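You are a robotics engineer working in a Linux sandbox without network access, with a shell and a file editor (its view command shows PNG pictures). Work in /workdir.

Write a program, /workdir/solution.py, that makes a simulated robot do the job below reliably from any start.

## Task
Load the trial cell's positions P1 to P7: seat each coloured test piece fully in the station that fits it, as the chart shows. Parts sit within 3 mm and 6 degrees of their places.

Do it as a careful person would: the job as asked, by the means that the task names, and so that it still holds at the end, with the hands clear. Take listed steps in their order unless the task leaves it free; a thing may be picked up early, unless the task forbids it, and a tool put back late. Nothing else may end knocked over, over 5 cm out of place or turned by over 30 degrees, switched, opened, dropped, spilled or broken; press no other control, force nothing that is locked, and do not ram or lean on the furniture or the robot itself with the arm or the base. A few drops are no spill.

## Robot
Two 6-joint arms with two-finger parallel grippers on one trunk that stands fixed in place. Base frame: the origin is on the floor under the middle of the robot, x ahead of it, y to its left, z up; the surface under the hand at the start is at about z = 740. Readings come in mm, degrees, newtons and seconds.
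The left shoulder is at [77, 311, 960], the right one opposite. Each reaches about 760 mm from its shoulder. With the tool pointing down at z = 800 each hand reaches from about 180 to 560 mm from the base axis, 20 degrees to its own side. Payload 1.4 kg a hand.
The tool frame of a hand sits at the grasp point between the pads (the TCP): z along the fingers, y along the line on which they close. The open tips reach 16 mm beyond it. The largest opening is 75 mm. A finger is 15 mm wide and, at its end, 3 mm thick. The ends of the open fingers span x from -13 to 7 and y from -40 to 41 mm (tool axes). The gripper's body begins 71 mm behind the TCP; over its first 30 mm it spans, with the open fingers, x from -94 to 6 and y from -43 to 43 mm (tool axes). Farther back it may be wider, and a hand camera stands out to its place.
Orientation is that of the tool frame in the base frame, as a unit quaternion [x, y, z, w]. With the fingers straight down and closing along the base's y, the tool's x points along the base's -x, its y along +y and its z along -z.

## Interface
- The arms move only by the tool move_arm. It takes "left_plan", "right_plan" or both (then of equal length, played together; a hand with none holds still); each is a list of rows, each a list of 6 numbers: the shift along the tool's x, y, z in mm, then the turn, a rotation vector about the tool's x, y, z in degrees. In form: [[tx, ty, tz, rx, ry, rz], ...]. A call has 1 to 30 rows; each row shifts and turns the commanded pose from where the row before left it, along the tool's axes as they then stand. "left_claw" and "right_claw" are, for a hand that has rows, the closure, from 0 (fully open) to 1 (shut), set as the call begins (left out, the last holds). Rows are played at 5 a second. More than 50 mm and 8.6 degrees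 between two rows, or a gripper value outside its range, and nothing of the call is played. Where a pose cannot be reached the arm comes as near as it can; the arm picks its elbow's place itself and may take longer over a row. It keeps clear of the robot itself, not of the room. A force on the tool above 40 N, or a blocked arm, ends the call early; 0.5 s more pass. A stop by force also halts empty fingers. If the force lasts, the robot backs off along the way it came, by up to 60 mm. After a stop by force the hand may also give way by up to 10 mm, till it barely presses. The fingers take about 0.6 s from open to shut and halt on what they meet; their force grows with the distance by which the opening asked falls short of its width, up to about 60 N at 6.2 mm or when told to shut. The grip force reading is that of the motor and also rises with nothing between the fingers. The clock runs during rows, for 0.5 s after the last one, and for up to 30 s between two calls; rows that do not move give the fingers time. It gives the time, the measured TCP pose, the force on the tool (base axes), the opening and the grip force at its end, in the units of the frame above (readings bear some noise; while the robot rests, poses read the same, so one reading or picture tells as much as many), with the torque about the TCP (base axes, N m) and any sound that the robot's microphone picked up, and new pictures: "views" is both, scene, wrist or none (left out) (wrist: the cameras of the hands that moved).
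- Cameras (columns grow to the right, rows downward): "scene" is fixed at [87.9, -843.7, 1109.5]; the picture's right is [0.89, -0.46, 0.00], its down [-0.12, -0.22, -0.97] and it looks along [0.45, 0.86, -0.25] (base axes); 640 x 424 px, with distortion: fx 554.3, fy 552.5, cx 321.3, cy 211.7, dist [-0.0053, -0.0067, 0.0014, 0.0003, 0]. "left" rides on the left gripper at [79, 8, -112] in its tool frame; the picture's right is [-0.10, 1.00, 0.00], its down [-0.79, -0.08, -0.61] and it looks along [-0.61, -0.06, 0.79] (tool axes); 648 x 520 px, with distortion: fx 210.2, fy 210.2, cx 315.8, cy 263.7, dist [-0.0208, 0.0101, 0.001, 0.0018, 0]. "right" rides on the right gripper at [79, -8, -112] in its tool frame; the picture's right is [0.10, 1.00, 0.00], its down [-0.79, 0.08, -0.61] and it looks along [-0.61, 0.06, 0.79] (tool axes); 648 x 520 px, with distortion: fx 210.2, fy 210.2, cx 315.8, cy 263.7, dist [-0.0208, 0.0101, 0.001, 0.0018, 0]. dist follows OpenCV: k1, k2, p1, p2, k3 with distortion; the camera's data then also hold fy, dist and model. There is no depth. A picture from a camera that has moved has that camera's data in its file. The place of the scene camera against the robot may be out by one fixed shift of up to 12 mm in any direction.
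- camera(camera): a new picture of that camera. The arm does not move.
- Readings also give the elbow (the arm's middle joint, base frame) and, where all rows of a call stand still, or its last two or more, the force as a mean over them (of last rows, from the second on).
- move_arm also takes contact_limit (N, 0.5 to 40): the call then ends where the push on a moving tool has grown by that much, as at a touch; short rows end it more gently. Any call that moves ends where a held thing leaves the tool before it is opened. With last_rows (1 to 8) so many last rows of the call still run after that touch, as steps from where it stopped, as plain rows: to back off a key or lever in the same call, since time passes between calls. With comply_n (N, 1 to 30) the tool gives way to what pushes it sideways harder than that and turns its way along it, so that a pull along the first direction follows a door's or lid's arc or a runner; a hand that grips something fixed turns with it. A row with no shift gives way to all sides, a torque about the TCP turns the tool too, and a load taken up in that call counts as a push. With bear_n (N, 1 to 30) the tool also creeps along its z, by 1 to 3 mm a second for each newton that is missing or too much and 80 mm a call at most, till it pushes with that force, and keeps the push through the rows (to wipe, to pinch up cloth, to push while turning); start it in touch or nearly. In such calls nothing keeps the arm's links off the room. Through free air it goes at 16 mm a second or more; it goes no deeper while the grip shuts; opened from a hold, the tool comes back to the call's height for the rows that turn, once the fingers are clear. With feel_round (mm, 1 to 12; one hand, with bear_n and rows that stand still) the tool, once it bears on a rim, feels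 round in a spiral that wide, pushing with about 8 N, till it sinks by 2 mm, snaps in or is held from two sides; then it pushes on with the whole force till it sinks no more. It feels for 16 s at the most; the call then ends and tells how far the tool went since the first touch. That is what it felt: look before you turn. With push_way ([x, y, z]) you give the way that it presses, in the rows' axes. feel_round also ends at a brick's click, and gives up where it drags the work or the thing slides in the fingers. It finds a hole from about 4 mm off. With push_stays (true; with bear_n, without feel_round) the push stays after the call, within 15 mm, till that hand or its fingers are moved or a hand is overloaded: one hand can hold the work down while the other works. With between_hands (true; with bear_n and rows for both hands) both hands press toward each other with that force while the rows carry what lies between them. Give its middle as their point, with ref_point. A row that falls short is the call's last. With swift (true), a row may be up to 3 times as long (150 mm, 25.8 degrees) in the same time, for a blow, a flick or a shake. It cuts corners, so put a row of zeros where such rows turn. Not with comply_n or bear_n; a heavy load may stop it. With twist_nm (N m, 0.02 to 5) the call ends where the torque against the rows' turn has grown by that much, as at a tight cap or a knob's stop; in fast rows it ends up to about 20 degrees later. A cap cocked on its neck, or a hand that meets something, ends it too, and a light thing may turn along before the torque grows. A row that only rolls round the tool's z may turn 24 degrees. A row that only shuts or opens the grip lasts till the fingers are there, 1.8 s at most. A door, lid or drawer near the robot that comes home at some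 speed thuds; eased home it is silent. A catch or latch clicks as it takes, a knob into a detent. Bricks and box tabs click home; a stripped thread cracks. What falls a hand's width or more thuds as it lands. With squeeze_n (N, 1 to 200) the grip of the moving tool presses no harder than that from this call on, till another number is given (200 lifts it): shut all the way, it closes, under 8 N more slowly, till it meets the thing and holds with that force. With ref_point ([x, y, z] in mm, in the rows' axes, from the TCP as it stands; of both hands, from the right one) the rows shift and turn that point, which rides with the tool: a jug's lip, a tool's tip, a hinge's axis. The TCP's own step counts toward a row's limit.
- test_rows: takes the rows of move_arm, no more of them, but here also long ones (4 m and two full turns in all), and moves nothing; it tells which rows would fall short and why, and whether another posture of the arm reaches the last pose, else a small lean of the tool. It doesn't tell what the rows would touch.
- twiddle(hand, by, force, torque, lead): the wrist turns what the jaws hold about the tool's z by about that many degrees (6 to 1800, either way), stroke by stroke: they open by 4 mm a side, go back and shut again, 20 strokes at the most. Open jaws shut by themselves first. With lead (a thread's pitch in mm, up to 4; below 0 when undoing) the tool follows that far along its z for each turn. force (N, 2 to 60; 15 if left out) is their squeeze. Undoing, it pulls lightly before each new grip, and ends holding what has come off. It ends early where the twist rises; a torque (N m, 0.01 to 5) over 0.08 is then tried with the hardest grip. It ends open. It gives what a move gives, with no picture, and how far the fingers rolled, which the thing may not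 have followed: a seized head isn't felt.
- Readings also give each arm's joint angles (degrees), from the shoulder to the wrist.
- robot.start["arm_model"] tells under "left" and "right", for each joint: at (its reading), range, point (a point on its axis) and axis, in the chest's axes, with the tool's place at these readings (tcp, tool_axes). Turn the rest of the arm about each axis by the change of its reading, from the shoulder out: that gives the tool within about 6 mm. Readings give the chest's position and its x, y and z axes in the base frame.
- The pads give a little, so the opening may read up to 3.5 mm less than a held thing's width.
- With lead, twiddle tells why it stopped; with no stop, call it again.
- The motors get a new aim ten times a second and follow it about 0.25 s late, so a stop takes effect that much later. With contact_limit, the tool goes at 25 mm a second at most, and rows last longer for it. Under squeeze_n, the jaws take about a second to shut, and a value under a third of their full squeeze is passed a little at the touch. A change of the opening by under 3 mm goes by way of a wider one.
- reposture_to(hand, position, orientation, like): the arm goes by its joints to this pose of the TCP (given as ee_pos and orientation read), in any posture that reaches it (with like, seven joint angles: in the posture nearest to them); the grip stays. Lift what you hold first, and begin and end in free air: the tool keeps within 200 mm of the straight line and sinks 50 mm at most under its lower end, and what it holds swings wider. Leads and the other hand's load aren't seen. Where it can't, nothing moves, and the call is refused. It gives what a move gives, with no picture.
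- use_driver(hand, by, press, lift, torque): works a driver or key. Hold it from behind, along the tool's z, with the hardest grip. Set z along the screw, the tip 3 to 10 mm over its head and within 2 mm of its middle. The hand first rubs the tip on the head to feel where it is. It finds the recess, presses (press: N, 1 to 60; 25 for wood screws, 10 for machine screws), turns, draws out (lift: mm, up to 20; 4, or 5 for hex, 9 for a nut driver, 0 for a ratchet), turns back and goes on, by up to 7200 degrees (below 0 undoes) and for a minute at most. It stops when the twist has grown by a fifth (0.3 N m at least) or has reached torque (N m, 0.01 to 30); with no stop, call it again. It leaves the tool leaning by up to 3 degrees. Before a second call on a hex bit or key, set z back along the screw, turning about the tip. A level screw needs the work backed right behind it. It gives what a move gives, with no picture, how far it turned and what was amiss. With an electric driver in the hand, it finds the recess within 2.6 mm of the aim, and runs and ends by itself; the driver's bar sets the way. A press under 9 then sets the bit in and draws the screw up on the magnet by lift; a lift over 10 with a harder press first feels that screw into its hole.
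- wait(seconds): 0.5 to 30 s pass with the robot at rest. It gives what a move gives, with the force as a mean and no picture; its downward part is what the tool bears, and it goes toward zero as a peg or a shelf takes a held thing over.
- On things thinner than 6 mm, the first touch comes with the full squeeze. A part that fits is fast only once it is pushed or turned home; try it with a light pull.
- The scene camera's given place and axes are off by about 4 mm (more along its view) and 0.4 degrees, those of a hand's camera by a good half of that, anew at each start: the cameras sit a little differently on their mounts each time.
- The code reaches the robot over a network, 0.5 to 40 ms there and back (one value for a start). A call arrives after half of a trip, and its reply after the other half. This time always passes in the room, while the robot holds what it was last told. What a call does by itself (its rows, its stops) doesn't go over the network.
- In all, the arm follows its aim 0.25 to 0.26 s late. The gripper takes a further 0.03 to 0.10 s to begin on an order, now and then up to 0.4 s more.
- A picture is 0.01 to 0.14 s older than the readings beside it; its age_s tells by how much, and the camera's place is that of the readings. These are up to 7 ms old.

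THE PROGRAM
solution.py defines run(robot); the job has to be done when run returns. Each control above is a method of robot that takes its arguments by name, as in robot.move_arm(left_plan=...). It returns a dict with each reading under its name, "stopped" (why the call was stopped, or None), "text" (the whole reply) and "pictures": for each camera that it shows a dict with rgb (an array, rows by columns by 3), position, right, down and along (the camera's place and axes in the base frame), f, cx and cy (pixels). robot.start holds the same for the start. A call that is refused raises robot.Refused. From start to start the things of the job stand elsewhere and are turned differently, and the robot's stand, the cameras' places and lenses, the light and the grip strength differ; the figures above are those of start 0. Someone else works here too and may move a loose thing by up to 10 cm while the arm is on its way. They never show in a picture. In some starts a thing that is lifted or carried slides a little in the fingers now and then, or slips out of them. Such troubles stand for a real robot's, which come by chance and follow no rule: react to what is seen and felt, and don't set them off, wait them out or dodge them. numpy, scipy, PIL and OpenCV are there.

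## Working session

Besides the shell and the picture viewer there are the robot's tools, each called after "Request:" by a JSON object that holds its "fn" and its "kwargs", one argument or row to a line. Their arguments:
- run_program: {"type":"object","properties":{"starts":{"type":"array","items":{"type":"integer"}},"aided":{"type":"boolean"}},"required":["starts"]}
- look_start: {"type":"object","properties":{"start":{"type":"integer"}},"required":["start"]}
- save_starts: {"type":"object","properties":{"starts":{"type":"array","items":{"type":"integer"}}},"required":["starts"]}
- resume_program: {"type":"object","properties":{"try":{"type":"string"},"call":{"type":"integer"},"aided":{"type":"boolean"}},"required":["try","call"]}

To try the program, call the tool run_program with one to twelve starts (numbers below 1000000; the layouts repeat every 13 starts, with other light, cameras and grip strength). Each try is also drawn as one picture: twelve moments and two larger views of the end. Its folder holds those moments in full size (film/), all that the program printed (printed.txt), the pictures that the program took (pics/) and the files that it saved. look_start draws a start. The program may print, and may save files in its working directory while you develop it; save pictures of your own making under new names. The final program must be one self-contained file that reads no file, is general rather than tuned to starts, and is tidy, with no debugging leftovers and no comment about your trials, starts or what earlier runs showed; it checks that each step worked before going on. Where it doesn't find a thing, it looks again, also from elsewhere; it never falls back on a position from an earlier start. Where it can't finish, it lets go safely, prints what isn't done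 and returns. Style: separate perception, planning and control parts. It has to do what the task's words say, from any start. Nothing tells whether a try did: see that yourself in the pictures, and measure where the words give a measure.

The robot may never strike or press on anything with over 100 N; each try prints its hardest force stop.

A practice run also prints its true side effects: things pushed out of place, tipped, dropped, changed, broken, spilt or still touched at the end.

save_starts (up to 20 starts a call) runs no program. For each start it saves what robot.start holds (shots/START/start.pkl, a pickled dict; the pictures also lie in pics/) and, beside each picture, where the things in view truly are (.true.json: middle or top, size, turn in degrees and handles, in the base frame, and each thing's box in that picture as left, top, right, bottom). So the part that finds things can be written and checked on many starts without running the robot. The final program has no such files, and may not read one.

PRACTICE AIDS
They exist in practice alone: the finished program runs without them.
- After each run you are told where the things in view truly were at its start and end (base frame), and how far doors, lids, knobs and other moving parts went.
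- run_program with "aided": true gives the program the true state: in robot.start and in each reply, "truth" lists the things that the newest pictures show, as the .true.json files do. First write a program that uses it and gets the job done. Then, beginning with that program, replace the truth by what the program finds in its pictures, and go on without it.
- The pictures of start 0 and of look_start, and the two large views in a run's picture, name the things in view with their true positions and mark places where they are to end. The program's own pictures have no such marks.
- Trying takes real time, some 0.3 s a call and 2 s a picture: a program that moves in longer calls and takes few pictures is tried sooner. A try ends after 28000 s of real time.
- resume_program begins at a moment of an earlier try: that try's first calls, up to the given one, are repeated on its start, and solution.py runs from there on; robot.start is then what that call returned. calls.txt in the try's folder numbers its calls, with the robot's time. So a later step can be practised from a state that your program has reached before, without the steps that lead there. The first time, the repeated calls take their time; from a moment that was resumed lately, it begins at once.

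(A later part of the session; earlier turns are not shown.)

```bash
cd /workdir; cat src/40_planning.py
```

```text
# ======================================================================================== planning

HOVER = 55.             # height over a grasp from which a hand comes down
OVER_STATION = 30.      # gap over a station's mouth to which a piece is carried
EASY_ELBOW = 48.        # a straighter elbow leaves the arm stiff and clumsy along its length
MOUTH_GAP = 11.         # gap over a station's mouth at which a piece is lined up
LEAST_CLEARANCE, TRAVEL_CLEARANCE = 2.5, 25.
LEAST_BITE = 8.
REGRIP_COST, ROLL_COST = 4., 5.
TOOL_DOWN = spin(Y, 180)
PARKED_ARMS = {hand: arm_solids(hand, PARKED) for hand in SIDES}


class Mishap(Exception):
    """A step cannot be done or did not go as planned; the job looks again and goes on from what it finds."""


@dataclass
class Grips:
    """Ways to hold a piece: tool poses in the piece's frame, with their pinches and costs."""
    poses: np.ndarray
    pinches: np.ndarray
    costs: np.ndarray


def bite(pinch, tool):
    """How far a pad reaches over the face on which it bears; the tool is given in the pinch's frame."""
    across, along = np.meshgrid(*[np.linspace(-size / 2, size / 2, 17) for size in pinch.face])
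    x, _, z = carry(inv(tool), np.c_[across.ravel(), 0 * across.ravel(), along.ravel()]).T
    return np.max((FINGER_TIP - z) * (-8 < x) * (x < 3))


def grips_of(piece):
    grips = []
    for pinch, height, lean, short in product(piece.pinches, piece.grip_heights, range(-65, 71, 5), (0, 4, 8)):
        tool = shift(z=height) @ spin(Y, -lean) @ TOOL_DOWN @ shift(2, 0, -short)
        depth = bite(pinch, tool)
        if depth > LEAST_BITE:
            cost = pinch.cost + ((lean - 10) / 32) ** 2 + (max(18 - depth, 0) / 5) ** 2 + short / 16
            grips.append((spin(Z, pinch.heading - 90) @ tool, pinch, cost))
    return Grips(*(np.array(column) for column in zip(*grips)))


def way_out(tool, upward):
    """The direction nearest to `upward` in which open jaws slide off a piece without touching it."""
    return way_across(upward, tool[..., :3, Y])


def clearance_cost(clearance):
    return np.where(clearance < LEAST_CLEARANCE, np.inf, (np.maximum(14 - clearance, 0) / 6) ** 2)


def near_edge(points):
    """From 0 in the middle of the table to 1 where a falling piece may well go over its edge."""
    return ramp(np.minimum(points[..., X] - TABLE_X[0], TABLE_Y[1] - np.abs(points[..., Y])), 200, 70)


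def drop_risk(points):
    """A measure of the harm that may come of a piece slipping out somewhere along these points."""
    among_stations = ramp(PLATE.distance(at_height(points[:, :2], 0)), 40, 0)
    harm = ((points[:, Z] - TABLE_LEVEL) / 80) ** 2 + 2 * among_stations + 4 * near_edge(points)
    return harm[1:] @ norm(np.diff(points, axis=0), axis=1)


class Site:
    """What it costs one hand to hold a piece at one pose, for each grip.

    The costs begin as lower bounds; `check` makes one of them exact. The jaws may meet a piece on
    the table a little askew, as they straighten it when they close."""

    def __init__(self, planner, hand, piece, pose, grips, taking):
        self.planner, self.hand, self.piece, self.grips = planner, hand, piece, grips
        self.openings = np.array([pinch.opening if taking else pinch.release for pinch in grips.pinches])
        stationed = piece.in_station(pose)
        self.upward = piece.axis if stationed else UP
        self.rise = piece.stroke + OVER_STATION if stationed else HOVER
        rocks = np.array([0, -6, 6, -12, 12] if taking and not stationed else [0])
        square = pose @ piece.symmetries @ grips.poses[:, None]
        self.options = np.concatenate([square @ spin(X, rock) for rock in rocks], 1)
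        self.floor = np.full(self.options.shape[:2], -np.inf)
        for opening in np.unique(self.openings):
            chosen = (self.openings == opening)[:, None] & (self.options[..., Z, Z] < -.25)
            skin = hand_points(hand, opening)
            rows = self.options[chosen][:, Z]
            heights = rows[:, :3] @ skin[ConvexHull(skin).vertices].T + rows[:, 3:]
            self.floor[chosen] = heights.min(1) - floor_under(*pose[:2, 3])
        possible = self.floor >= LEAST_CLEARANCE
        rolled = np.abs(piece.symmetries[:, Z, Z]) < .9
        self.askew = (np.abs(rocks)[:, None] / 1.5 + ROLL_COST * rolled).ravel()
        self.posture = np.full(self.floor.shape, np.inf)
        self.posture[possible] = planner.posture_cost(hand, self.options[possible])
        self.bounds = self.posture + self.askew + clearance_cost(self.floor)
        self.costs = self.bounds.min(1)
        self.tools = {}

    def check(self, grip):
        if grip in self.tools:
            return
        order = np.argsort(self.bounds[grip])[:12]
        order = order[np.isfinite(self.bounds[grip, order])]
        tools = self.options[grip, order]
        lines = moved(tools, np.linspace(0, self.rise, 5)[:, None, None] * way_out(tools, self.upward))
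        room = self.planner.clearance(self.hand, lines, self.openings[grip], self.piece)
        posture = np.maximum(self.posture[grip, order], self.planner.posture_cost(self.hand, lines[-1]))
        costs = posture + self.askew[order] + clearance_cost(np.minimum(room.min(0), self.floor[grip, order]))
        costs += self.planner.sight_cost(self.hand, tools, self.piece)
        self.costs[grip], self.tools[grip] = costs.min(), tools[costs.argmin()]


def cheapest_grip(*sites):
    """The grip that costs least at all these sites together: (cost, grip)."""
    while True:
        totals = sites[0].grips.costs + sum(site.costs for site in sites)
        grip = int(totals.argmin())
        if np.isinf(totals[grip]) or all(grip in site.tools for site in sites):
            return totals[grip], grip
        for site in sites:
            if np.isfinite(sum(other.costs[grip] for other in sites)):
                site.check(grip)


@dataclass
class Transfer:
    """One pick and place: to the piece's station, or to a pose on the table if a goal is given."""
    hand: str
    pinch: Pinch
    tool: np.ndarray    # the tool's pose as it takes the piece
    upward: np.ndarray  # the direction in which the piece is lifted
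    goal: np.ndarray | None
    cost: float


def transfer_between(source, target, goal, further=0.):
    cost, grip = cheapest_grip(source, target)
    if np.isinf(cost):
        return None
    return Transfer(source.hand, source.grips.pinches[grip], source.tools[grip], source.upward, goal, cost + further)


class Planner:
    """Chooses grips, viewpoints and paths from what is known of the cell, the pieces and the arms."""

    def __init__(self, calibration, places):
        self.calibration, self.places = calibration, places
        self.hands = list(SIDES)
        self.grips = {piece: grips_of(piece) for piece in PIECES}

    # ---- costs

    def posture_cost(self, hand, tools):
        joints = self.calibration.readings_for(hand, tools)
        room = joint_room(joints)
        twisted = np.nan_to_num(((joints[..., 4] - 90) / 70) ** 2 + (joints[..., 5] / 150) ** 2)
        stretched = np.nan_to_num(np.maximum(EASY_ELBOW - joints[..., 2], 0) / 6) ** 2
        return np.where((room < 5) | (stretched > 8), np.inf, (np.maximum(22 - room, 0) / 12) ** 2 + twisted + stretched)

    def obstacles(self, hand, without):
        """Solids to keep off, each with an extra margin."""
        to_cell = inv(self.calibration.cell)
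        robot = [(solid.placed(to_cell), 6) for solid in (*STAND, *PARKED_ARMS[other_hand(hand)])]
        loose = [(solid, 3) for solid in solids_of(self.places, without)]
        return [(solid, 0) for solid in FIXED_OBSTACLES] + robot + loose

    def clearance(self, hand, tools, opening, piece=None, held=None, enough=14.):
        """The least distance of the hand and wrist from everything but the piece, which they may hold."""
        skin = hand_points(hand, opening)
        if held is not None:
            skin = np.vstack([skin, carry(held, piece.shape.samples[0][::6])])
        joints = np.nan_to_num(joints_for(hand, self.calibration.cell @ tools))
        _, bend, wrist, _ = (inv(self.calibration.cell) @ frame for frame in arm_frames(hand, joints))
        motors = np.array([[0., 0., 0.], [0., 0., 65.], [50., 0., 0.]])
        points = np.concatenate([carry(tools, skin), carry(wrist, motors), bend[..., None, :3, 3]], -2)
        return self.room(hand, points, np.r_[np.where(skin[:, Z] < -45, 3, 0), 40, 38, 34, 45], piece, enough)

    def sight_cost(self, hand, tools, piece):
        """The cost of things that stand between the hand's camera and the piece."""
        points = sight_line(hand)
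        return 4 * ramp(self.room(hand, carry(tools, points), np.zeros(len(points)), piece, 10.), 10, -5)

    def room(self, hand, points, radii, piece, enough):
        """The least distance of each set of balls from everything but the piece."""
        gaps = np.minimum(points[..., Z] - TABLE_LEVEL - radii, enough)
        low, high = points - (radii + enough + 6)[:, None], points + (radii + enough + 6)[:, None]
        lowest, highest = low.reshape(-1, 3).min(0), high.reshape(-1, 3).max(0)
        for solid, margin in self.obstacles(hand, piece):
            if (lowest < solid.high).all() and (highest > solid.low).all():
                near = np.nonzero((low < solid.high).all(-1) & (high > solid.low).all(-1))
                gaps[near] = np.minimum(gaps[near], solid.distance(points[near]) - radii[near[-1]] - margin)
        return gaps.min(-1)

    # ---- picking and placing

    def pick_site(self, hand, piece):
        return Site(self, hand, piece, self.places[piece], self.grips[piece], taking=True)

    def place_site(self, hand, piece, goal):
        return Site(self, hand, piece, goal, self.grips[piece], taking=False)

    def free_spots(self, piece, hands, count):
        """Free places on the table that these hands reach with ease, the handiest first."""
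        spots = np.stack(np.meshgrid(np.arange(-250., 110, 30), np.arange(-520., 521, 40)), -1).reshape(-1, 2)
        points = at_height(spots, TABLE_LEVEL + 5)
        gaps = np.min([solid.distance(points) for solid in (PLATE, *solids_of(self.places, piece))], 0)
        in_base = carry(self.calibration.cell, points)
        under_stand = STAND[0].distance(at_height(in_base[:, :2], STAND[0].middle[Z]))
        costs = sum(((norm((in_base - shoulder_of(hand))[:, :2], axis=1) - 400) / 100) ** 2 for hand in hands)
        costs = costs + 4 * ramp(gaps, 110, 60) + 4 * near_edge(spots) + norm(spots - piece.seat[:2, 3], axis=1) / 300
        costs[(gaps < 60) | (under_stand < 110)] = np.inf
        return [spots[k] for k in np.argsort(costs)[:count] if np.isfinite(costs[k])]

    def table_poses(self, piece, hands, rests):
        for spot in self.free_spots(piece, hands, 5):
            for rest in rests:
                for yaw in piece.yaws[::2] if rest[Z, Z] > .9 else range(0, 180, 30):
                    yield resting(piece, spin(Z, yaw) @ rest, *spot)

    def plan_transfer(self, piece, hands=None):
        """The next pick and place that brings a loose piece toward its station, or None."""
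        hands = hands or self.hands
        sources = {hand: self.pick_site(hand, piece) for hand in hands}
        stations = {hand: self.place_site(hand, piece, piece.seat) for hand in self.hands}
        plans = [transfer_between(sources[hand], stations[hand], None) for hand in hands]

        def least_cost():
            return min((plan.cost for plan in plans if plan), default=np.inf)

        relays = [(cheapest_grip(sources[first])[0] + cheapest_grip(stations[second])[0], first, second)
                  for first in hands for second in self.hands]
        for bound, first, second in sorted(relays):
            for goal in self.table_poses(piece, (first, second), piece.rests[:1]):
                if bound + REGRIP_COST + 2 >= least_cost():
                    break
                regrip = Site(self, second, piece, goal, self.grips[piece], taking=True)
                further = cheapest_grip(regrip, stations[second])[0] + REGRIP_COST
                if further < least_cost():
                    plans.append(transfer_between(sources[first], self.place_site(first, piece, goal), goal, further))
        return min(filter(None, plans), key=lambda plan: plan.cost, default=None) or self.plan_shift(piece, hands)

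    def plan_shift(self, piece, hands=None):
        """A pick and place that brings a piece to any handy spot of the table, or None."""
        sources = [self.pick_site(hand, piece) for hand in hands or self.hands]
        sources = sorted((site for site in sources if np.isfinite(cheapest_grip(site)[0])), key=cheapest_grip)
        for rests in (piece.rests[:1], piece.rests[1:]):
            for source in sources:
                for goal in self.table_poses(piece, (source.hand,), rests):
                    plan = transfer_between(source, self.place_site(source.hand, piece, goal), goal)
                    if plan:
                        return plan
        return None

    def blocker_of(self, piece, plan, neighbours):
        """A loose neighbour that is worth moving out of the way of a poor or missing plan, or None."""
        cost = np.inf if plan is None else plan.cost
        for other in neighbours if cost > 3 * REGRIP_COST else ():
            place = self.places.pop(other)
            better = self.plan_transfer(piece)
            self.places[other] = place
            if better and better.cost + 2 * REGRIP_COST < cost and self.plan_shift(other):
                return other
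        return None

    def still_good(self, plan, piece):
        """Whether a planned grasp is still within reach and clear of everything."""
        line = moved(plan.tool, np.linspace(0, HOVER, 5)[:, None] * way_out(plan.tool, plan.upward))
        return (joint_room(self.calibration.readings_for(plan.hand, line)).min() > 4
                and self.clearance(plan.hand, line, plan.pinch.opening, piece).min() > LEAST_CLEARANCE - .5)

    def plan_placing(self, hand, piece, held, pinch, goal):
        """Of the poses that are as good as the goal, the best for the piece as it is really held."""
        site = Site(self, hand, piece, goal, Grips(inv(held)[None], np.array([pinch]), np.zeros(1)), taking=False)
        cost, grip = cheapest_grip(site)
        return site.tools[grip] @ held if np.isfinite(cost) else None

    def plan_rest(self, hand, piece, held, pinch):
        """A pose on the table in which a held piece can be set down."""
        poses = (self.plan_placing(hand, piece, held, pinch, goal) for rest in piece.rests
                 for goal in self.table_poses(piece, (hand,), [rest]))
        pose = next((pose for pose in poses if pose is not None), None)
        if pose is None:
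            raise Mishap(f"there is no place to set the {piece.name} down")
        return pose

    # ---- looking

    def nearest_first(self, target):
        """The hands, by their distance from a point of the cell."""
        point = carry(self.calibration.cell, np.array([target], float))[0]
        return sorted(self.hands, key=lambda hand: norm(point - shoulder_of(hand)))

    def viewpoint(self, hand, target, distance, turn=0., lean=20.):
        """A free tool pose that points at the target from about this distance, or None."""
        x, y = (carry(self.calibration.cell, np.array([target], float))[0] - shoulder_of(hand))[:2]
        heading = np.degrees(np.arctan2(y, x)) - vector_of(self.calibration.cell)[5]
        turns, leans, extras = (axis.ravel() for axis in np.meshgrid(
            np.arange(-75, 76, 15), np.arange(-30, 71, 10), np.array([0, 40, 80, 140, 220])))
        tools = shift(*target) @ spin(Z, heading + turns) @ spin(Y, -leans) @ TOOL_DOWN @ shift(z=-distance - extras)
        costs = self.posture_cost(hand, tools) + ((turns - turn) / 25) ** 2 + ((leans - lean) / 25) ** 2 + extras / 50
        for batch in np.array_split(np.argsort(costs)[:120], 8):
            room = self.clearance(hand, tools[batch], FULL_OPENING, enough=60)
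            good = batch[np.isfinite(costs[batch]) & (room > min(50, distance / 3))]
            if len(good):
                return tools[good[0]]
        return None

    # ---- paths

    def exits(self, hand, joints):
        """Paths that lead straight up from a posture, from none to a long one."""
        tool = self.calibration.tool(hand, joints)
        paths = [joints[None]]
        for height in (25, 50, 80, 120, 170):
            path = self.calibration.readings_for(hand, line_between(tool, moved(tool, UP * height), 15.))
            if joint_room(path).min() < min(3, joint_room(joints) - 1):
                break
            paths.append(path)
        return paths

    def route(self, hand, start, end, opening, piece=None, held=None, margin=TRAVEL_CLEARANCE):
        """A joint path between two postures: straight up, across in free air, and straight down."""
        def clearance(path):
            return self.clearance(hand, self.calibration.tool(hand, path), opening, piece, held, margin)

        def usable(paths):
            rooms = clearance(np.array([path[-1] for path in paths]))
            return [path for path, room in zip(paths, rooms) if room >= min(margin, rooms.max())]

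        ups, downs = usable(self.exits(hand, start)), usable(self.exits(hand, end))
        choices = sorted((len(up) + len(down) + 8 * tuck, i, j, tuck) for i, up in enumerate(ups)
                         for j, down in enumerate(downs) for tuck in (0, .3, .6, 1))
        best, best_room = None, -np.inf
        for _, i, j, tuck in choices:
            a, b = ups[i][-1], downs[j][-1]
            bend = tuck * (PARKED - (a + b) / 2) * [0, 1, 1, 1, 1, 0]
            parts = np.linspace(0, 1, int((np.abs(b - a) + 2 * np.abs(bend)).max() / 3) + 2)[:, None]
            across = a + parts * (b - a) + 4 * parts * (1 - parts) * bend
            rooms = clearance(across)
            if rooms.min() > best_room:
                best, best_room = np.vstack([ups[i][:-1], across, downs[j][-2::-1]]), rooms.min()
            if rooms.min() >= min(margin, rooms[0], rooms[-1]) - .1:
                break
        return best

    def lift_along(self, hand, tools, opening, piece, held):
        """Raises a row of tool poses as little as keeps them clear; their joint angles, or None."""
        lifts = np.arange(0, 171, 10.)
        options = moved(tools[:, None], lifts[:, None] * UP)
        rooms = self.clearance(hand, options, opening, piece, held, TRAVEL_CLEARANCE)
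        rooms[joint_room(self.calibration.readings_for(hand, options)) < 4] = -np.inf
        needed = maximum_filter1d(lifts[rooms.argmax(1)], 3)
        way = np.r_[0, np.cumsum(norm(np.diff(tools[:, :3, 3], axis=0), axis=1))]
        tools = moved(tools, (needed - np.abs(way - way[:, None])).max(1)[:, None] * UP)
        joints = self.calibration.readings_for(hand, tools)
        rooms = self.clearance(hand, tools, opening, piece, held, TRAVEL_CLEARANCE)
        clear = rooms.min() >= min(TRAVEL_CLEARANCE - 3, rooms[0], rooms[-1])
        return joints if clear and joint_room(joints).min() > 2 else None

    def carrying_route(self, hand, start, end, opening, piece, held):
        """A joint path that keeps a piece low, over the open table and off its edges, as it may slip out."""
        parts = np.linspace(0, 1, 33)[:, None]
        tools = self.calibration.tool(hand, start + parts * (end - start))
        middles = (tools @ held)[:, :3, 3]
        line = at_height((middles[0] + parts * (middles[-1] - middles[0]))[:, :2], middles[[0, -1], Z].min())
        aside = np.minimum(4 * np.minimum(parts, 1 - parts), 1) * [1, 0, 0]
        routes = []
        for lane in (line, PLATE_X[0] - 50, PLATE_X[0] - 100):
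            across = self.lift_along(hand, moved(tools, line + aside * (lane - line) - middles), opening, piece, held)
            if across is not None:
                up, down = (self.calibration.readings_for(hand, line_between(*self.calibration.tool(hand, np.array(pair))))
                            for pair in ((start, across[0]), (across[-1], end)))
                routes.append(np.vstack([up[:-1], across, down[1:]]))
        risks = [drop_risk((self.calibration.tool(hand, path) @ held)[:, :3, 3]) for path in routes]
        return routes[np.argmin(risks)] if routes else self.route(hand, start, end, opening, piece, held)
```

```bash
cd /workdir; cat src/55_hand.py; cat src/60_job.py
```

```text
CARRYING_PACE = .4

# Where a piece is offered to its station, one try after another: along the line of sight, across it, and turned.
TRIES = [(0, 0, 0), (0, 0, 0), (1.8, 0, 0), (-1.8, 0, 0), (0, 0, 3), (0, 0, -3), (0, 1.5, 0), (0, -1.5, 0),
         (3.4, 0, 0), (-3.4, 0, 0)]


class Hand:
    """An arm that works in the cell's frame, guided by its camera."""

    def __init__(self, arm, observer, planner):
        self.name, self.arm, self.observer, self.planner = arm.hand, arm, observer, planner
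        self.calibration = observer.calibration
        self.trim = np.zeros(6)     # what the last picture showed the calibration to be off by, here
        self.piece = None           # the piece in the jaws
        self.grasp = None           # how it sits there
        self.pinch = None           # the way in which the jaws last closed

    @property
    def held(self):
        return self.grasp and self.grasp.pose

    @property
    def tool(self):
        return self.tool_for(self.arm.joints)

    def tool_for(self, joints):
        return self.calibration.tool(self.name, joints + self.trim, self.arm.lag)

    def readings_for(self, tool):
        joints = self.calibration.readings_for(self.name, tool) - self.trim
        if np.isnan(joints).any() or joint_room(joints).min() < -4:
            raise Mishap(f"the {self.name} hand cannot reach its aim")
        return joints

    def look(self, touching=False):
        """Takes a picture; measures in it where the hand is and how its piece sits in the jaws."""
        view = self.observer.hand_view(self.name, self.arm.picture(), self.piece, self.held, not touching)
        seen = joints_for(self.name, self.calibration.cell @ view.pose @ inv(self.observer.mounts[self.name]))
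        known = self.arm.joints + self.calibration.joint_error(self.name, self.arm.joints, self.arm.lag)
        self.trim = np.nan_to_num(seen - known)
        if self.piece is not None:
            self.observer.refine_grasp(view, self.name, self.piece, self.grasp)
        return view

    # ---- coarse moves

    def travel_to_joints(self, joints, margin=TRAVEL_CLEARANCE):
        self.trim = np.zeros(6)
        for _ in range(3):
            if np.abs(joints - self.arm.joints).max() < 2:
                return
            self.arm.anchor()
            ends = self.name, self.arm.joints, joints, self.arm.opening
            if (self.arm.follow(self.planner.carrying_route(*ends, self.piece, self.held), CARRYING_PACE) if self.piece
                    else self.arm.follow(self.planner.route(*ends, margin=margin))):
                return
        raise Mishap(f"the {self.name} arm does not get to its aim")

    def travel(self, tool, margin=TRAVEL_CLEARANCE):
        self.trim = np.zeros(6)
        self.travel_to_joints(self.readings_for(tool), margin)

    def park(self):
        self.travel_to_joints(PARKED)

    def stride(self, tool):
        """Goes straight to a pose, to a few millimetres."""
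        self.arm.follow(self.readings_for(line_between(self.tool, tool)), .5)

    def withdraw(self, distance, upward=UP):
        """Draws the hand straight back, as far as the arm allows."""
        path = self.calibration.readings_for(self.name, line_between(self.tool, moved(self.tool, distance * upward)))
        path = path[:1 + np.cumprod(joint_room(path[1:]) > 0).sum()] - self.trim
        if len(path) > 1:
            self.arm.follow(path, .5)

    # ---- fine moves. The shoulder swings a spot on the tool along an arc, and taps on the wrist shift that arc.

    def miss(self, aim, spot, joints=None):
        """Shift and turn of the tool from its aim, at a spot and in its axes; the spot's z is the way up."""
        return vector_of(inv(spot) @ self.tool_for(self.arm.joints if joints is None else joints) @ inv(aim) @ spot)

    def arc(self, aim, spot):
        """The change of shoulder and wrist that leads to the aim, and how far the shoulder alone would miss it."""
        miss, slopes = with_slopes(partial(self.miss, aim, spot), self.arm.joints)
        joints = self.arm.joints - SHOULDER_ONLY * miss[Z] / slopes[Z, 1]
        miss, slopes = with_slopes(partial(self.miss, aim, spot), joints)
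        change = least_squares(slopes, -miss, (.2, .2, .2, 2, 2, 2), (0, 30, 0, 3, 3, .7))
        return joints + change - self.arm.joints, miss - slopes[:, 1] * miss[Z] / slopes[Z, 1]

    def tap_in(self, aim, spot, slack):
        start = self.arm.joints
        for _ in range(10):
            change, miss = self.arc(aim, spot)
            if norm(miss[:2]) < slack:
                return
            self.arm.tap(change)
            if np.abs(self.arm.joints - start)[:3].max() > CREEP:
                dbg("NOTE creep", self.arm.joints - start)
                return self.arm.anchor()

    def nudge(self, aim, across, along):
        """Corrects the hand's place in free air till it is this near to its aim, across and along the way up."""
        spot, extra = shift(*aim[:3, 3]), 0.
        for _ in range(4):
            miss = self.miss(aim, spot)
            if norm(miss[:3]) > 14 or norm(miss[3:]) > 4:
                self.stride(aim)
            self.tap_in(aim, spot, across)
            if abs(self.miss(aim, spot)[Z]) < along:
                return
            angle = self.arc(aim, spot)[0][1]
            extra = extra * (extra * angle > 0) + min(.15 * np.sign(angle), 0)
            self.arm.swing(np.clip(angle + extra, -3, 3))
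            extra += .2 * np.sign(angle)

    # ---- picking

    def sight(self, piece):
        """Looks at the piece that the hand is about to take; its pose."""
        last, sighting = self.observer.places[piece], self.observer.track(self.look(), piece)
        if sighting is None:
            raise Mishap(f"the {piece.name} is no longer where it was")
        sighting.pose = piece.like(sighting.pose, last)
        self.observer.note(piece, sighting)
        if norm(sighting.pose[:3, 3] - last[:3, 3]) > 12 or norm(vector_of(inv(last) @ sighting.pose)[3:]) > 15:
            raise Mishap(f"the {piece.name} has moved")
        return sighting.pose

    def reach(self, piece, plan):
        """Comes down round a piece from the hover over it; returns the piece's pose in the tool."""
        pose = self.observer.places[piece]
        relative, upward = inv(pose) @ plan.tool, way_out(plan.tool, plan.upward)
        top = (carry(pose, piece.shape.corners) - plan.tool[:3, 3]) @ upward
        for height, across, along in ((top.max() + FINGER_TIP + 8, 2., 6.), (0, 1., 2.2)):
            self.stride(moved(pose @ relative, (height + 2) * upward))
            for _ in range(3):
                self.nudge(moved(pose @ relative, height * upward), across, along)
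                pose = self.sight(piece)
                aim = moved(pose @ relative, height * upward)
                miss = self.miss(aim, shift(*aim[:3, 3]))
                dbg("pick", piece, height, miss)
                if norm(miss[:2]) < across + along / 2 + .5 and abs(miss[Z]) < along + .8:
                    break
        return inv(self.tool) @ pose

    def pick(self, piece, plan):
        before = self.reach(piece, plan)
        self.pinch = plan.pinch
        self.arm.grip()
        dbg("gripped", self, piece, plan, before)
        if not .6 * plan.pinch.width < self.arm.opening < plan.pinch.width + 6:
            raise Mishap(f"the jaws did not close on the {piece.name}")
        self.piece, self.arm.gripped, self.arm.weight = piece, self.arm.opening, piece.weight
        self.grasp = Grasp(squared_up(piece, before, plan.pinch), plan.pinch)
        self.observer.forget(piece)
        self.withdraw(HOVER, plan.upward)
        self.look()

    # ---- placing

    def come_over(self, goal, height, upward):
        """Carries the piece over its goal; returns the like pose that suits the way it is held."""
        for _ in range(3):
            pose = self.planner.plan_placing(self.name, self.piece, self.held, self.pinch, goal)
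            if pose is None:
                raise Mishap(f"the {self.piece.name} cannot be placed as it is held")
            planned = self.held
            self.travel(moved(pose, height * upward) @ inv(planned))
            self.look()
            slide = vector_of(self.held @ inv(planned))
            if norm(slide[:3]) < 3 and norm(slide[3:]) < 4:
                break
        return pose

    def line_up(self, pose, spot, slack):
        """Holds the piece a little over a pose, on the arc along which the shoulder will bring it there."""
        for _ in range(3):
            aim = pose @ inv(self.held)
            joints = self.readings_for(aim)
            slopes = with_slopes(partial(self.miss, aim, spot), joints)[1]
            joints = joints + SHOULDER_ONLY * MOUTH_GAP / slopes[Z, 1]
            if norm(self.tool_for(joints)[:3, 3] - self.tool[:3, 3]) > 8:
                self.stride(self.tool_for(joints))
            self.arm.settle(joints)
            for _ in range(4):
                self.look()
                aim = pose @ inv(self.held)
                miss, gap = self.arc(aim, spot)[1], self.miss(aim, spot)[Z]
                dbg("line_up", self, np.r_[miss[:2], gap, miss[3:]])
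                if norm(miss[:2]) > 6 or norm(miss[3:]) > 2 + slack or not 3 < gap < 3 * MOUTH_GAP:
                    break
                if norm(miss[:2]) < slack + .4:
                    return
                self.tap_in(aim, spot, slack)

    def lower(self, pose, spot):
        """Swings the piece down to a pose, or till it touches."""
        aim = pose @ inv(self.held)
        for beyond in (3, 5):
            if self.miss(aim, spot)[Z] > 1.5:
                miss, slopes = with_slopes(partial(self.miss, aim, spot), self.arm.joints)
                self.arm.swing(-(miss[Z] + beyond) / slopes[Z, 1])
        dbg("lowered", self, self.miss(aim, spot))

    def press(self, pose, spot, force):
        """Pushes the piece toward a pose, shaking it; returns how far over that it ends."""
        aim, upward = pose @ inv(self.held), spot[:3, Z]
        height = max(self.miss(aim, spot)[Z] - 4, 0)
        self.arm.shake(self.readings_for(moved(aim, height * upward)), np.r_[.5, .5, np.full(8, 1.)],
                       -force * self.calibration.cell[:3, :3] @ upward)
        dbg("pressed", self, self.miss(aim, spot))
        return self.miss(aim, spot)[Z]

    def let_go(self, upward):
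        self.observer.places[self.piece] = self.tool @ self.held
        self.arm.weight = 0.
        self.arm.relax()
        self.piece = self.grasp = None
        self.arm.open(self.pinch.release)
        self.withdraw(HOVER, way_out(self.tool, upward))

    def put_down(self, goal):
        """Stands the held piece on the table."""
        pose = self.come_over(goal, HOVER, UP)
        spot = shift(*pose[:2, 3], floor_under(*pose[:2, 3]))
        self.line_up(pose, spot, 2.)
        self.lower(pose, spot)
        self.press(pose, spot, 1.5)
        self.let_go(UP)

    def insert(self):
        """Puts the held piece into its station, pushes it home and lets go."""
        piece = self.piece
        seat = self.come_over(piece.seat, piece.stroke + OVER_STATION, piece.axis)
        foot = piece.seat @ shift(z=piece.shape.corners[:, Z].min())
        depth = (piece.stroke - 1) * piece.axis
        sight = way_across((self.tool @ self.observer.mounts[self.name])[:3, 3] - foot[:3, 3], piece.axis)
        for along, across, turn in TRIES:
            offset = along * sight + across * np.cross(piece.axis, sight)
            pose, spot = moved(seat @ spin(Z, turn), offset), moved(foot, offset)
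            self.line_up(moved(pose, depth), moved(spot, depth), .45)
            self.lower(moved(pose, depth), moved(spot, depth))
            height = np.inf
            for force in (2, 3, 4, 6, 8):
                before, height = height, self.press(pose, spot, force)
                if height < .7 or (before - height < .5 and not 2.5 < height < piece.stroke - 4):
                    break
            self.look(touching=True)
            dbg("inside", self, self.miss(seat @ inv(self.held), foot))
            if self.miss(seat @ inv(self.held), foot)[Z] < piece.stroke / 2:
                return self.let_go(piece.axis)
            self.withdraw(piece.stroke + MOUTH_GAP - height, piece.axis)
        raise Mishap(f"the {piece.name} does not go into its station")

    def back_off(self):
        """After a mishap: draws the hand into free air, with its piece if it still has it."""
        self.arm.anchor()
        if self.piece is not None and self.arm.has_lost:
            self.observer.hints[self.piece] = (self.tool @ self.held)[:3, 3]
            self.piece = self.grasp = self.arm.gripped = None
            self.arm.weight = 0.
        elif self.piece is None and self.pinch and self.arm.opening < self.pinch.release - 5:
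            self.arm.open(self.pinch.release)
        if self.tool[Z, 3] < 170:
            self.withdraw(HOVER, way_out(self.tool, UP) if self.piece is None else UP)


# ============================================================================================= job

SEATED, SQUARE = 2.2, 5.    # height over its seat and turn from it up to which a piece counts as home
ATTEMPTS = 6


class Job:
    def __init__(self, robot):
        self.robot = robot
        arms = {hand: Arm(robot, hand) for hand in SIDES}
        self.observer = Observer(robot.start, arms)
        self.places = self.observer.places
        self.planner = Planner(self.observer.calibration, self.places)
        self.hands = {hand: Hand(arm, self.observer, self.planner) for hand, arm in arms.items()}

    def seated(self, piece):
        if piece not in self.places or not piece.in_station(self.places[piece]):
            return False
        off = piece.off_seat(self.places[piece])
        return off[Z] < SEATED and norm(off[3:]) < SQUARE

    @property
    def loose(self):
        return [piece for piece in PIECES if not self.seated(piece)]

    def use(self, name):
        """Hands the work to one arm; the other one goes out of its way."""
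        if any(hand.piece for hand in self.hands.values()):
            raise Mishap("a hand still holds a piece")
        self.hands[other_hand(name)].park()
        return self.hands[name]

    # ---- looking

    def scene_view(self):
        return self.observer.scene_view(self.robot.camera(camera="scene")["pictures"]["scene"])

    def look_at(self, name, target, distance, turn=0., lean=20.):
        """A view of a point from one hand, or None if the arm cannot get one."""
        tool = self.planner.viewpoint(name, target, distance, turn, lean)
        if tool is None:
            return None
        hand = self.use(name)
        hand.travel(tool, 50.)
        hand.arm.open(FULL_OPENING)
        return hand.look()

    def look_near(self, target, distance, turn=0., lean=20.):
        """A view of a point from the nearest hand that can get one, or None."""
        views = (self.look_at(name, target, distance, turn, lean) for name in self.planner.nearest_first(target))
        return next(filter(None, views), None)

    def survey(self):
        """Finds the cell, calibrates each arm on it and notes where the pieces stand."""
        pictures = self.robot.start["pictures"]
        self.observer.guess_cell([self.observer.view(name, picture) for name, picture in pictures.items()])
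        for name in SIDES:
            self.observer.hand_view(name, pictures[name])
        for name, side in SIDES.items():
            for target, turn, lean in (((110, 0, 0), 0, 35), ((-40, 150 * side, 0), 50 * side, 10),
                                       ((30, 330 * side, 0), -40 * side, 25)):
                view = self.attempt(self.look_at, name, target, 220, turn, lean)
                if view and self.observer.knows(name):
                    self.observer.take_note(view, PIECES, anywhere=True)
        self.planner.hands = [name for name in SIDES if self.observer.knows(name)]
        dbg("surveyed", self)

    def views_for(self, piece):
        """Views in which a lost piece may show: where it was last, then the whole table."""
        hint = self.observer.hints.get(piece)
        places = [] if hint is None else [((*hint[:2], 0), 120, turn) for turn in (0, 45, -45)]
        places += [((x, y, 0), 200, 0) for y in (0, 250, -250, 480, -480) for x in (30, -180)]
        for count, (target, distance, turn) in enumerate(places):
            view = self.look_near(target, distance, turn)
            if view:
                yield view
            if count == 0:
                yield self.scene_view()

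    def search(self, piece):
        for view in self.views_for(piece):
            if not self.observer.check_station(view, piece):
                self.observer.take_note(view, [piece], anywhere=True)
            if piece in self.places:
                return
        raise Mishap(f"the {piece.name} is nowhere to be seen")

    def neighbours(self, piece):
        """The other loose pieces near a piece, the nearest first."""
        gaps = {other: norm(self.places[other][:3, 3] - self.places[piece][:3, 3]) for other in self.places
                if other is not piece and not other.in_station(self.places[other])}
        return [other for other in sorted(gaps, key=gaps.get) if gaps[other] < 200]

    def scout(self, piece):
        """Takes a closer look at the pieces round a piece, if any was seen only from afar."""
        sightings = self.observer.sightings
        for other in self.neighbours(piece):
            if other in sightings and sightings[other].grain > 1.35:
                view = self.look_near(self.places[other][:3, 3], 110)
                if view:
                    self.observer.take_note(view, [piece, *self.neighbours(piece)])

    def confirm(self, piece, views=()):
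        """Looks at a piece in its station, from one side after another, till it is seen to be home."""
        self.observer.forget(piece)
        further = (self.look_near(piece.seat[:3, 3], 90, turn, 45) for turn in (25, -25))
        for view in filter(None, chain(views, further)):
            if self.observer.check_station(view, piece) and self.seated(piece):
                return

    def inspect(self):
        """Looks over the loaded stations once more."""
        doubtful = [piece for piece in PIECES if self.seated(piece)]
        for piece in doubtful[1::3]:
            view = self.look_near(piece.seat[:3, 3], 130) if piece in doubtful else None
            if view:
                doubtful = [other for other in doubtful if view.grain(other.seat) > 1.4
                            or not (self.observer.check_station(view, other) and self.seated(other))]
        for piece in doubtful:
            self.confirm(piece)

    # ---- handling

    def approach(self, piece, planning):
        """Brings a hand over a piece, wherever that has got to meanwhile; returns the plan for it."""
        plan = planning(piece)
        for _ in range(ATTEMPTS):
            if plan is None:
                raise Mishap(f"no grip reaches the {piece.name}")
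            dbg("plan", self, piece, plan)
            hand, planned = self.use(plan.hand), self.places[piece]
            hand.travel(moved(plan.tool, HOVER * way_out(plan.tool, plan.upward)))
            hand.arm.open(plan.pinch.opening)
            view = hand.look()
            self.observer.take_note(view, self.neighbours(piece))
            sighting = self.observer.find_again(view, piece)
            if sighting is None:
                self.observer.forget(piece)
                raise Mishap(f"the {piece.name} is not where it was")
            self.observer.note(piece, sighting)
            change = sighting.pose @ inv(piece.like(planned, sighting.pose))
            adapted = change @ plan.tool
            if norm(adapted[:3, 3] - plan.tool[:3, 3]) < 10 and norm(vector_of(change)[3:]) < 8:
                plan.tool = adapted
                if self.planner.still_good(plan, piece):
                    return plan
            plan = planning(piece)
        raise Mishap(f"the {piece.name} does not stay put")

    def transfer(self, piece, planning):
        """One pick and place, with a look at where the piece has ended."""
        plan = self.approach(piece, planning)
        hand = self.hands[plan.hand]
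        hand.pick(piece, plan)
        if plan.goal is None:
            hand.insert()
            self.confirm(piece, [hand.look()])
        else:
            hand.put_down(plan.goal)
            self.observer.take_note(hand.look(), [piece])

    def advance(self, piece):
        """Does the next thing that brings a piece nearer to its seat."""
        if piece not in self.places:
            return self.search(piece)
        self.scout(piece)
        blocker = self.planner.blocker_of(piece, self.planner.plan_transfer(piece), self.neighbours(piece))
        dbg("blocker", blocker)
        if blocker:
            self.transfer(blocker, self.planner.plan_shift)
        else:
            self.transfer(piece, self.planner.plan_transfer)

    def free_hands(self):
        """Draws both hands into free air; a piece that is still held is set down on the table."""
        for hand in self.hands.values():
            hand.back_off()
        for hand in self.hands.values():
            if hand.piece is not None:
                hand.put_down(self.planner.plan_rest(hand.name, hand.piece, hand.held, hand.pinch))

    def attempt(self, step, *arguments):
        """The result of a step; after a mishap the hands are got free and the result is None."""
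        for action in (partial(step, *arguments), *[self.free_hands] * 4):
            try:
                return action()
            except (Mishap, self.robot.Refused) as mishap:
                dbg("MISHAP", mishap)
                print(mishap)

    def load(self, piece):
        for _ in range(2 * ATTEMPTS):
            if not self.seated(piece):
                self.attempt(self.advance, piece)

    def run(self):
        self.survey()
        for piece in PIECES:
            self.load(piece)
        self.attempt(self.inspect)
        for piece in self.loose:
            self.load(piece)
        for hand in self.hands.values():
            self.attempt(hand.park)
        missing = ", ".join(piece.name for piece in self.loose)
        print(f"Not done: not seated are {missing}." if missing else "All seven pieces are seated.")


def run(robot):
    dbg("start", robot)
    Job(robot).run()
```

```bash
cd /workdir; cat dev/a26.py; cat dev/build.py; cat dev/hooks.py; cat dev/sm.py; cat dev/slips.py; cat dev/pl.py
```

```text
"""carry routes per layout -> v/g.png"""
import sys,time; sys.path.insert(0,'/workdir/dev')
from pl import *
np.set_printoptions(precision=0,suppress=True,linewidth=200)
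ims=[]
for k in eval(sys.argv[1]):
    pl,places=setup(k);im=np.full((560,700,3),255,np.uint8)
    px=lambda p:(int(350-p[1]*.52),int(250-p[0]*.8))
    cv2.rectangle(im,px((-350,650)),px((300,-650)),(0,0,0));cv2.rectangle(im,px((-70,224)),px((165,-224)),(200,100,0))
    for p,P in places.items(): cv2.circle(im,px(P[:3,3]),8,(120,120,120),-1)
    out=[]
    for p in PIECES:
        if p not in places: continue
        for _ in range(3):
            plan=pl.plan_transfer(p);held=inv(plan.tool)@places[p];goal=p.seat if plan.goal is None else plan.goal
            start=pl.calibration.readings_for(plan.hand,moved(plan.tool,HOVER*UP));del places[p]
            pose=pl.plan_placing(plan.hand,p,held,plan.pinch,goal)
            up=(p.stroke+OVER_STATION)*p.axis if plan.goal is None else HOVER*UP
            end=pl.calibration.readings_for(plan.hand,moved(pose,up)@inv(held))
            t=time.time();path=pl.carrying_route(plan.hand,start,end,plan.pinch.width,p,held);t=time.time()-t
            old=pl.route(plan.hand,start,end,plan.pinch.width,p,held)
            M,O=[(pl.calibration.tool(plan.hand,x)@held)[:,:3,3] for x in(path,old)]
            fb=len(path)==len(old) and np.allclose(path,old)
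            out.append(f"{p.name.split()[1]}{'R' if plan.goal is not None else ''}{'!' if fb else ''} z{M[:,2].max():.0f}/{O[:,2].max():.0f} r{drop_risk(M):.0f}/{drop_risk(O):.0f} dq{np.abs(np.diff(path,axis=0)).max():.0f}")
            for a,b in zip(M,M[1:]): cv2.line(im,px(a),px(b),tuple(map(int,cv2.applyColorMap(np.uint8([[np.clip((a[2]-50)*2,0,255)]]),cv2.COLORMAP_JET)[0,0])),2)
            places[p]=pose
            if plan.goal is None: break
    print(k,' | '.join(out),f'{t:.1f}s');cv2.putText(im,str(k),(5,25),0,1,(0,0,0));ims.append(cv2.resize(im,None,fx=.6,fy=.6,interpolation=cv2.INTER_AREA))
while len(ims)%3: ims.append(ims[0]*0)
cv2.imwrite(f'/workdir/v/{sys.argv[2]}.png',np.vstack([np.hstack(ims[i:i+3]) for i in range(0,len(ims),3)]))
"""python3 dev/build.py [final] : src/*.py -> solution.py (dev: with hooks) and dev/sol.py"""
import glob,sys,re
src=''.join(open(f).read() for f in sorted(glob.glob('/workdir/src/*.py')))
dev=src+'\n\n'+open('/workdir/dev/hooks.py').read()
open('/workdir/dev/sol.py','w').write(dev)
if 'final' in sys.argv: open('/workdir/solution.py','w').write(''.join(l for l in src.splitlines(True) if not l.strip().startswith('dbg(')))
elif 'dev' in sys.argv: open('/workdir/solution.py','w').write(dev)
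import os,pickle,time,atexit,traceback
cv2.setNumThreads(1)
np.set_printoptions(precision=1,suppress=True,linewidth=170)
_S=dict(t=0,n=0,log=[],views=0,robot=None)
def _out(*a):
    with open('log.txt','a') as f: print(f"{_S['t']:6.1f}",*a,file=f)
def _rec(*a):
    with open('rec.pkl','ab') as f: pickle.dump((_S['t'],)+a,f)
def _crop(view,piece,pose,tag):
    """pose: piece in cell"""
    uv=view.project(pose[None,:3,3])[0];r=int(np.clip(55*view.focal[0]/max(norm(pose[:3,3]-view.pose[:3,3]),60),25,90))
    k=300/(2*r);M=np.array([[k,0,150-k*uv[0]],[0,k,150-k*uv[1]]])
    im=cv2.warpAffine(view.image,M,(300,300),flags=cv2.INTER_CUBIC).clip(0,255);im=(255*(im/255)**.7).astype(np.uint8)
    for shape,P,col in((CELL,EYE,(0,255,255)),(piece.shape,pose,(0,255,0) if piece.hue!=135 else (255,0,0))):
        pts=shape.edges_seen_from((inv(P)@view.pose)[:3,3])[0];loc=carry(inv(view.pose)@P,pts);ok=view.shows(loc)
        for s in list(view.robot)+([x.placed(inv(view.pose)@pose) for x in piece.shape.solids] if shape is CELL else []): ok&=~s.hides(np.zeros(3),loc)
        for p in view.pixels(loc[ok])*k+M[:,2]:
            if np.abs(p).max()<400: cv2.circle(im,tuple((p*8).astype(int)),4,col,-1,cv2.LINE_AA,3)
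    cv2.putText(im,f"{_S['views']} {tag}",(3,14),0,.45,(255,255,0));os.makedirs('dbg',exist_ok=True)
    _S['n']+=1;cv2.imwrite(f"dbg/{_S['n']:03d}_v{_S['views']}_{tag.split()[0]}_{piece.name.split()[-1]}.jpg",im[...,::-1])
def _truth(piece):
    for t in _S.get('truth') or []:
        if t['name'].split()[-1]==piece.name.split()[-1]: return f"T{t['centre']} y{t['yaw']} t{t['tilt']}"
    return ''
def dbg(kind,*a):
    if kind=='start':
        r=_S['robot']=a[0]
        if 'truth' in r.start:
            cam=r.camera
            def camera(**k):
                rep=cam(**k);_S['truth']=rep.get('truth');return rep
            try: r.camera=camera
            except Exception as e: _out('nohook',e)
        return
    if _S['robot'] is None: return
    if kind=='sent':
        arm=a[0];_S['t']=arm.reply['t']
        _rec('sent',arm.hand,arm.joints,arm.command,arm.reply[arm.hand+'_wrist_force'],arm.reply[arm.hand+'_moment'],arm.weight,arm.opening)
        if arm.reply['stopped']: _out('STOP',arm.reply['text'][:400])
    elif kind=='anchor':
        if a[0].reply.get('stopped'): _out('NOTE anchor stopped',a[0].reply['stopped'])
    elif kind=='mount': _out('mount',vector_of(a[0].change),round(a[0].quality,2))
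    elif kind=='view':
        ob,hand,view,fit,exp,pic=a;_S['views']+=1;arm=ob.arms[hand]
        _out(f"v{_S['views']} {hand[0]} q{fit.quality:.2f} n{fit.count}",vector_of(fit.change),'' if view.registered else 'UNREG')
        _rec('view',_S['views'],hand,{**{k:v for k,v in pic.items() if k!='rgb'},'png':cv2.imencode('.png',pic['rgb'])[1]},ob.whites[hand],exp@inv(fit.change) if view.registered else exp,fit.information,view.registered,ob.mounts[hand],arm.joints,arm.command,arm.opening,{p.name:v for p,v in ob.places.items()},ob.calibration.values)
    elif kind=='spot':
        view,piece,s=a
        if s is not None and s.grain<1.1: _crop(view,piece,s.pose,f'spot {s.score:.2f}');_out('  spot',piece.name,f'{s.score:.2f}',vector_of(s.pose));_rec('spot',_S['views'],piece.name,s.pose,s.score)
    elif kind=='track':
        view,piece,s=a;_crop(view,piece,s.pose,f'track {s.score:.2f}');_out('  track',piece.name,f'{s.score:.2f}',vector_of(s.pose),_truth(piece));_rec('track',_S['views'],piece.name,s.pose,s.score)
    elif kind=='held':
        ob,view,hand,piece,g,fit,slid=a;g=held=g.pose;q=fit.quality;change=fit.change;P=view.pose@inv(ob.mounts[hand])@held
        _crop(view,piece,P,f'held {q:.2f}');_out(f'  held q{q:.2f} chg',vector_of(change),'SLID' if slid else '',P[:3,3],_truth(piece));_rec('held',_S['views'],piece.name,held,g,q,slid,_S.get('truth'))
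    elif kind=='station':
        view,piece,s=a;pose,q=(s.pose,s.score) if s else (piece.seat,0);_crop(view,piece,pose,f'station {q:.2f}');_out('  STATION',piece.name,f'q{q:.2f} g{view.grain(pose):.1f}',piece.off_seat(pose),_truth(piece));_rec('station',_S['views'],piece.name,pose,q)
    elif kind=='follow':
        arm,aim,ways=a;_rec('follow',arm.hand,aim,ways,arm.joints,arm.command,arm.weight,arm.gripped)
    elif kind=='shake':
        arm,q,st,f=a;_rec('shake',arm.hand,q,st,f,arm.joints,arm.command,arm.weight,arm.droop.copy())
    elif kind=='tap':
        arm,ch,tp,bf=a;_rec('tap',arm.hand,ch,tp,bf,arm.joints,arm.command)
    elif kind=='swing':
        arm,an,bf=a;_rec('swing',arm.hand,an,bf,arm.joints,arm.command,arm.weight)
    elif kind=='pick': _out('  pick',a[0].name,f'h{a[1]:.0f}',a[2])
    elif kind=='gripped':
        hand,piece,plan,before=a;_out('GRIP',piece.name,hand.arm.opening,'want',plan.pinch.width,'at',before[:3,3]);_rec('gripped',piece.name,before,hand.arm.opening)
    elif kind in('line_up','inside','lowered','pressed'): _out(' ',kind,a[1],'F',a[0].arm.reply[a[0].name+'_wrist_force']);_rec(kind,a[0].piece.name,a[1])
    elif kind=='blocker':
        if a[0]: _out('NOTE blocker',a[0].name)
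    elif kind=='plan':
        job,piece,plan=a;_out('PLAN',piece.name,plan.hand,f'lean {np.degrees(np.arccos(-plan.tool[2,2])):.0f} w{plan.pinch.width:.0f} c{plan.cost:.1f}',plan.tool[:3,3],'->',None if plan.goal is None else plan.goal[:3,3])
    elif kind=='surveyed':
        j=a[0];c=j.observer.calibration;_out('cell',c.values[:6],'L',c.values[6:15],'R',c.values[21:30])
        for p,s in j.observer.sightings.items(): _out('  ',p.name,(c.cell@s.pose)[:3,3],f'{s.score:.2f} {s.grain:.1f}')
    else: _out(kind,*a)
"""condensed log: python3 dev/sm.py 014 [start]"""
import sys,glob,re,numpy as np
def nums(l): return [float(x) for x in re.search(r'\[([^\]]*)\]',l).group(1).replace(',',' ').split()]
for d in sorted(glob.glob(f'/workdir/runs/{sys.argv[1]}_start{sys.argv[2] if len(sys.argv)>2 else "*"}')):
    print('==',d.split('/')[-1]);cur=''
    for l in open(d+'/log.txt'):
        w=l.split()
        if len(w)<2: continue
        k=w[1]
        if k=='PLAN':
            if cur: print(cur)
            cur=f"{float(w[0]):4.0f} {w[3]} {w[4][0]} l{w[6]} {w[7]} {w[8]}"+('' if l.strip().endswith('None') else ' RELAY')+' '
        elif k=='pick': cur+='p' if 'h0' in l else 'h'
        elif k=='GRIP': cur+=f' G{w[4]} '
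        elif k=='held':
            if 'SLID' in l: cur+='[slid %s]'%' '.join('%.0f'%x for x in nums(l))
            elif float(w[2][1:])<.6: cur+='?'
        elif k=='line_up': cur+='u'
        elif k=='lowered': cur+=' L%.0f'%nums(l)[2]
        elif k=='pressed': cur+=' %.0f'%nums(l)[2]
        elif k=='inside': cur+=' in(%.1f %.1f %.1f) '%tuple(nums(l)[:3])
        elif k=='STATION': cur+=(f' S{w[3][:2]}{w[4][2:]}(%.1f'%nums(l)[2]+(' r%.0f %s)'%(nums(l)[3],w[-1][:5]) if 'shaft' in l else ')')) if w[4]!='q0.00' else ' S-'
        elif k in('MISHAP','STOP','NOTE'): cur+=f'\n   !!{l.strip()[:150]}\n     '
        elif 'UNREG' in l: cur+='~'
    print(cur);print(open(d+'/printed.txt').read()[-300:] if glob.glob(d+'/printed.txt') else 'running')
"""where slip-outs happened and where the piece ended: python3 dev/slips.py RUN.."""
import sys,glob; sys.path.insert(0,'/workdir/dev')
from truth import *
np.set_printoptions(precision=0,suppress=True,linewidth=200)
for a in sys.argv[1:]:
  for d in sorted(glob.glob(f'/workdir/runs/{a}_start*')):
    run=d.split('/')[-1];R=load(run);C=true_cell(start_of(run));piece=None;vals=None
    for i,r in enumerate(R):
        if r[1]=='gripped': piece=r[2];tg=r[0];hand=None
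        if r[1]=='view': vals=r[-1]
        if r[1]=='held': last=r
        if r[1]=='sent' and piece and r[7]>0 and r[8]<5:
            cal=Calibration();cal.values=vals;T=cal.tool(r[2],r[3])
            nxt=next((x for x in R[i:] if x[1] in('spot','track') and x[3]==piece and x[5]>.7),None)
            print(run,f't{r[0]:.0f} (+{r[0]-tg:.1f})',piece,r[2][0],'tool',T[:3,3],'->',None if nxt is None else (nxt[4][:3,3],'up%.1f'%nxt[4][2,2]));piece=None
import sys,json,glob; sys.path.insert(0,'/workdir/dev')
from truth import *
def setup(k):
    C=true_cell(k);cal=Calibration();cal.restart(C);cal.values[3:6]=vector_of(C)[3:]
    th={}
    for f in glob.glob(f'/workdir/shots/{k}/pics/*.true.json'):
        for t in json.load(open(f))['things']: th[t['name'].split()[-1]]=t
    places={}
    for p in PIECES:
        t=th.get(p.name.split()[-1])
        if t: places[p]=inv(C)@shift(*t['centre'])@spin(Z,t['yaw'])
    return Planner(cal,places),places
```

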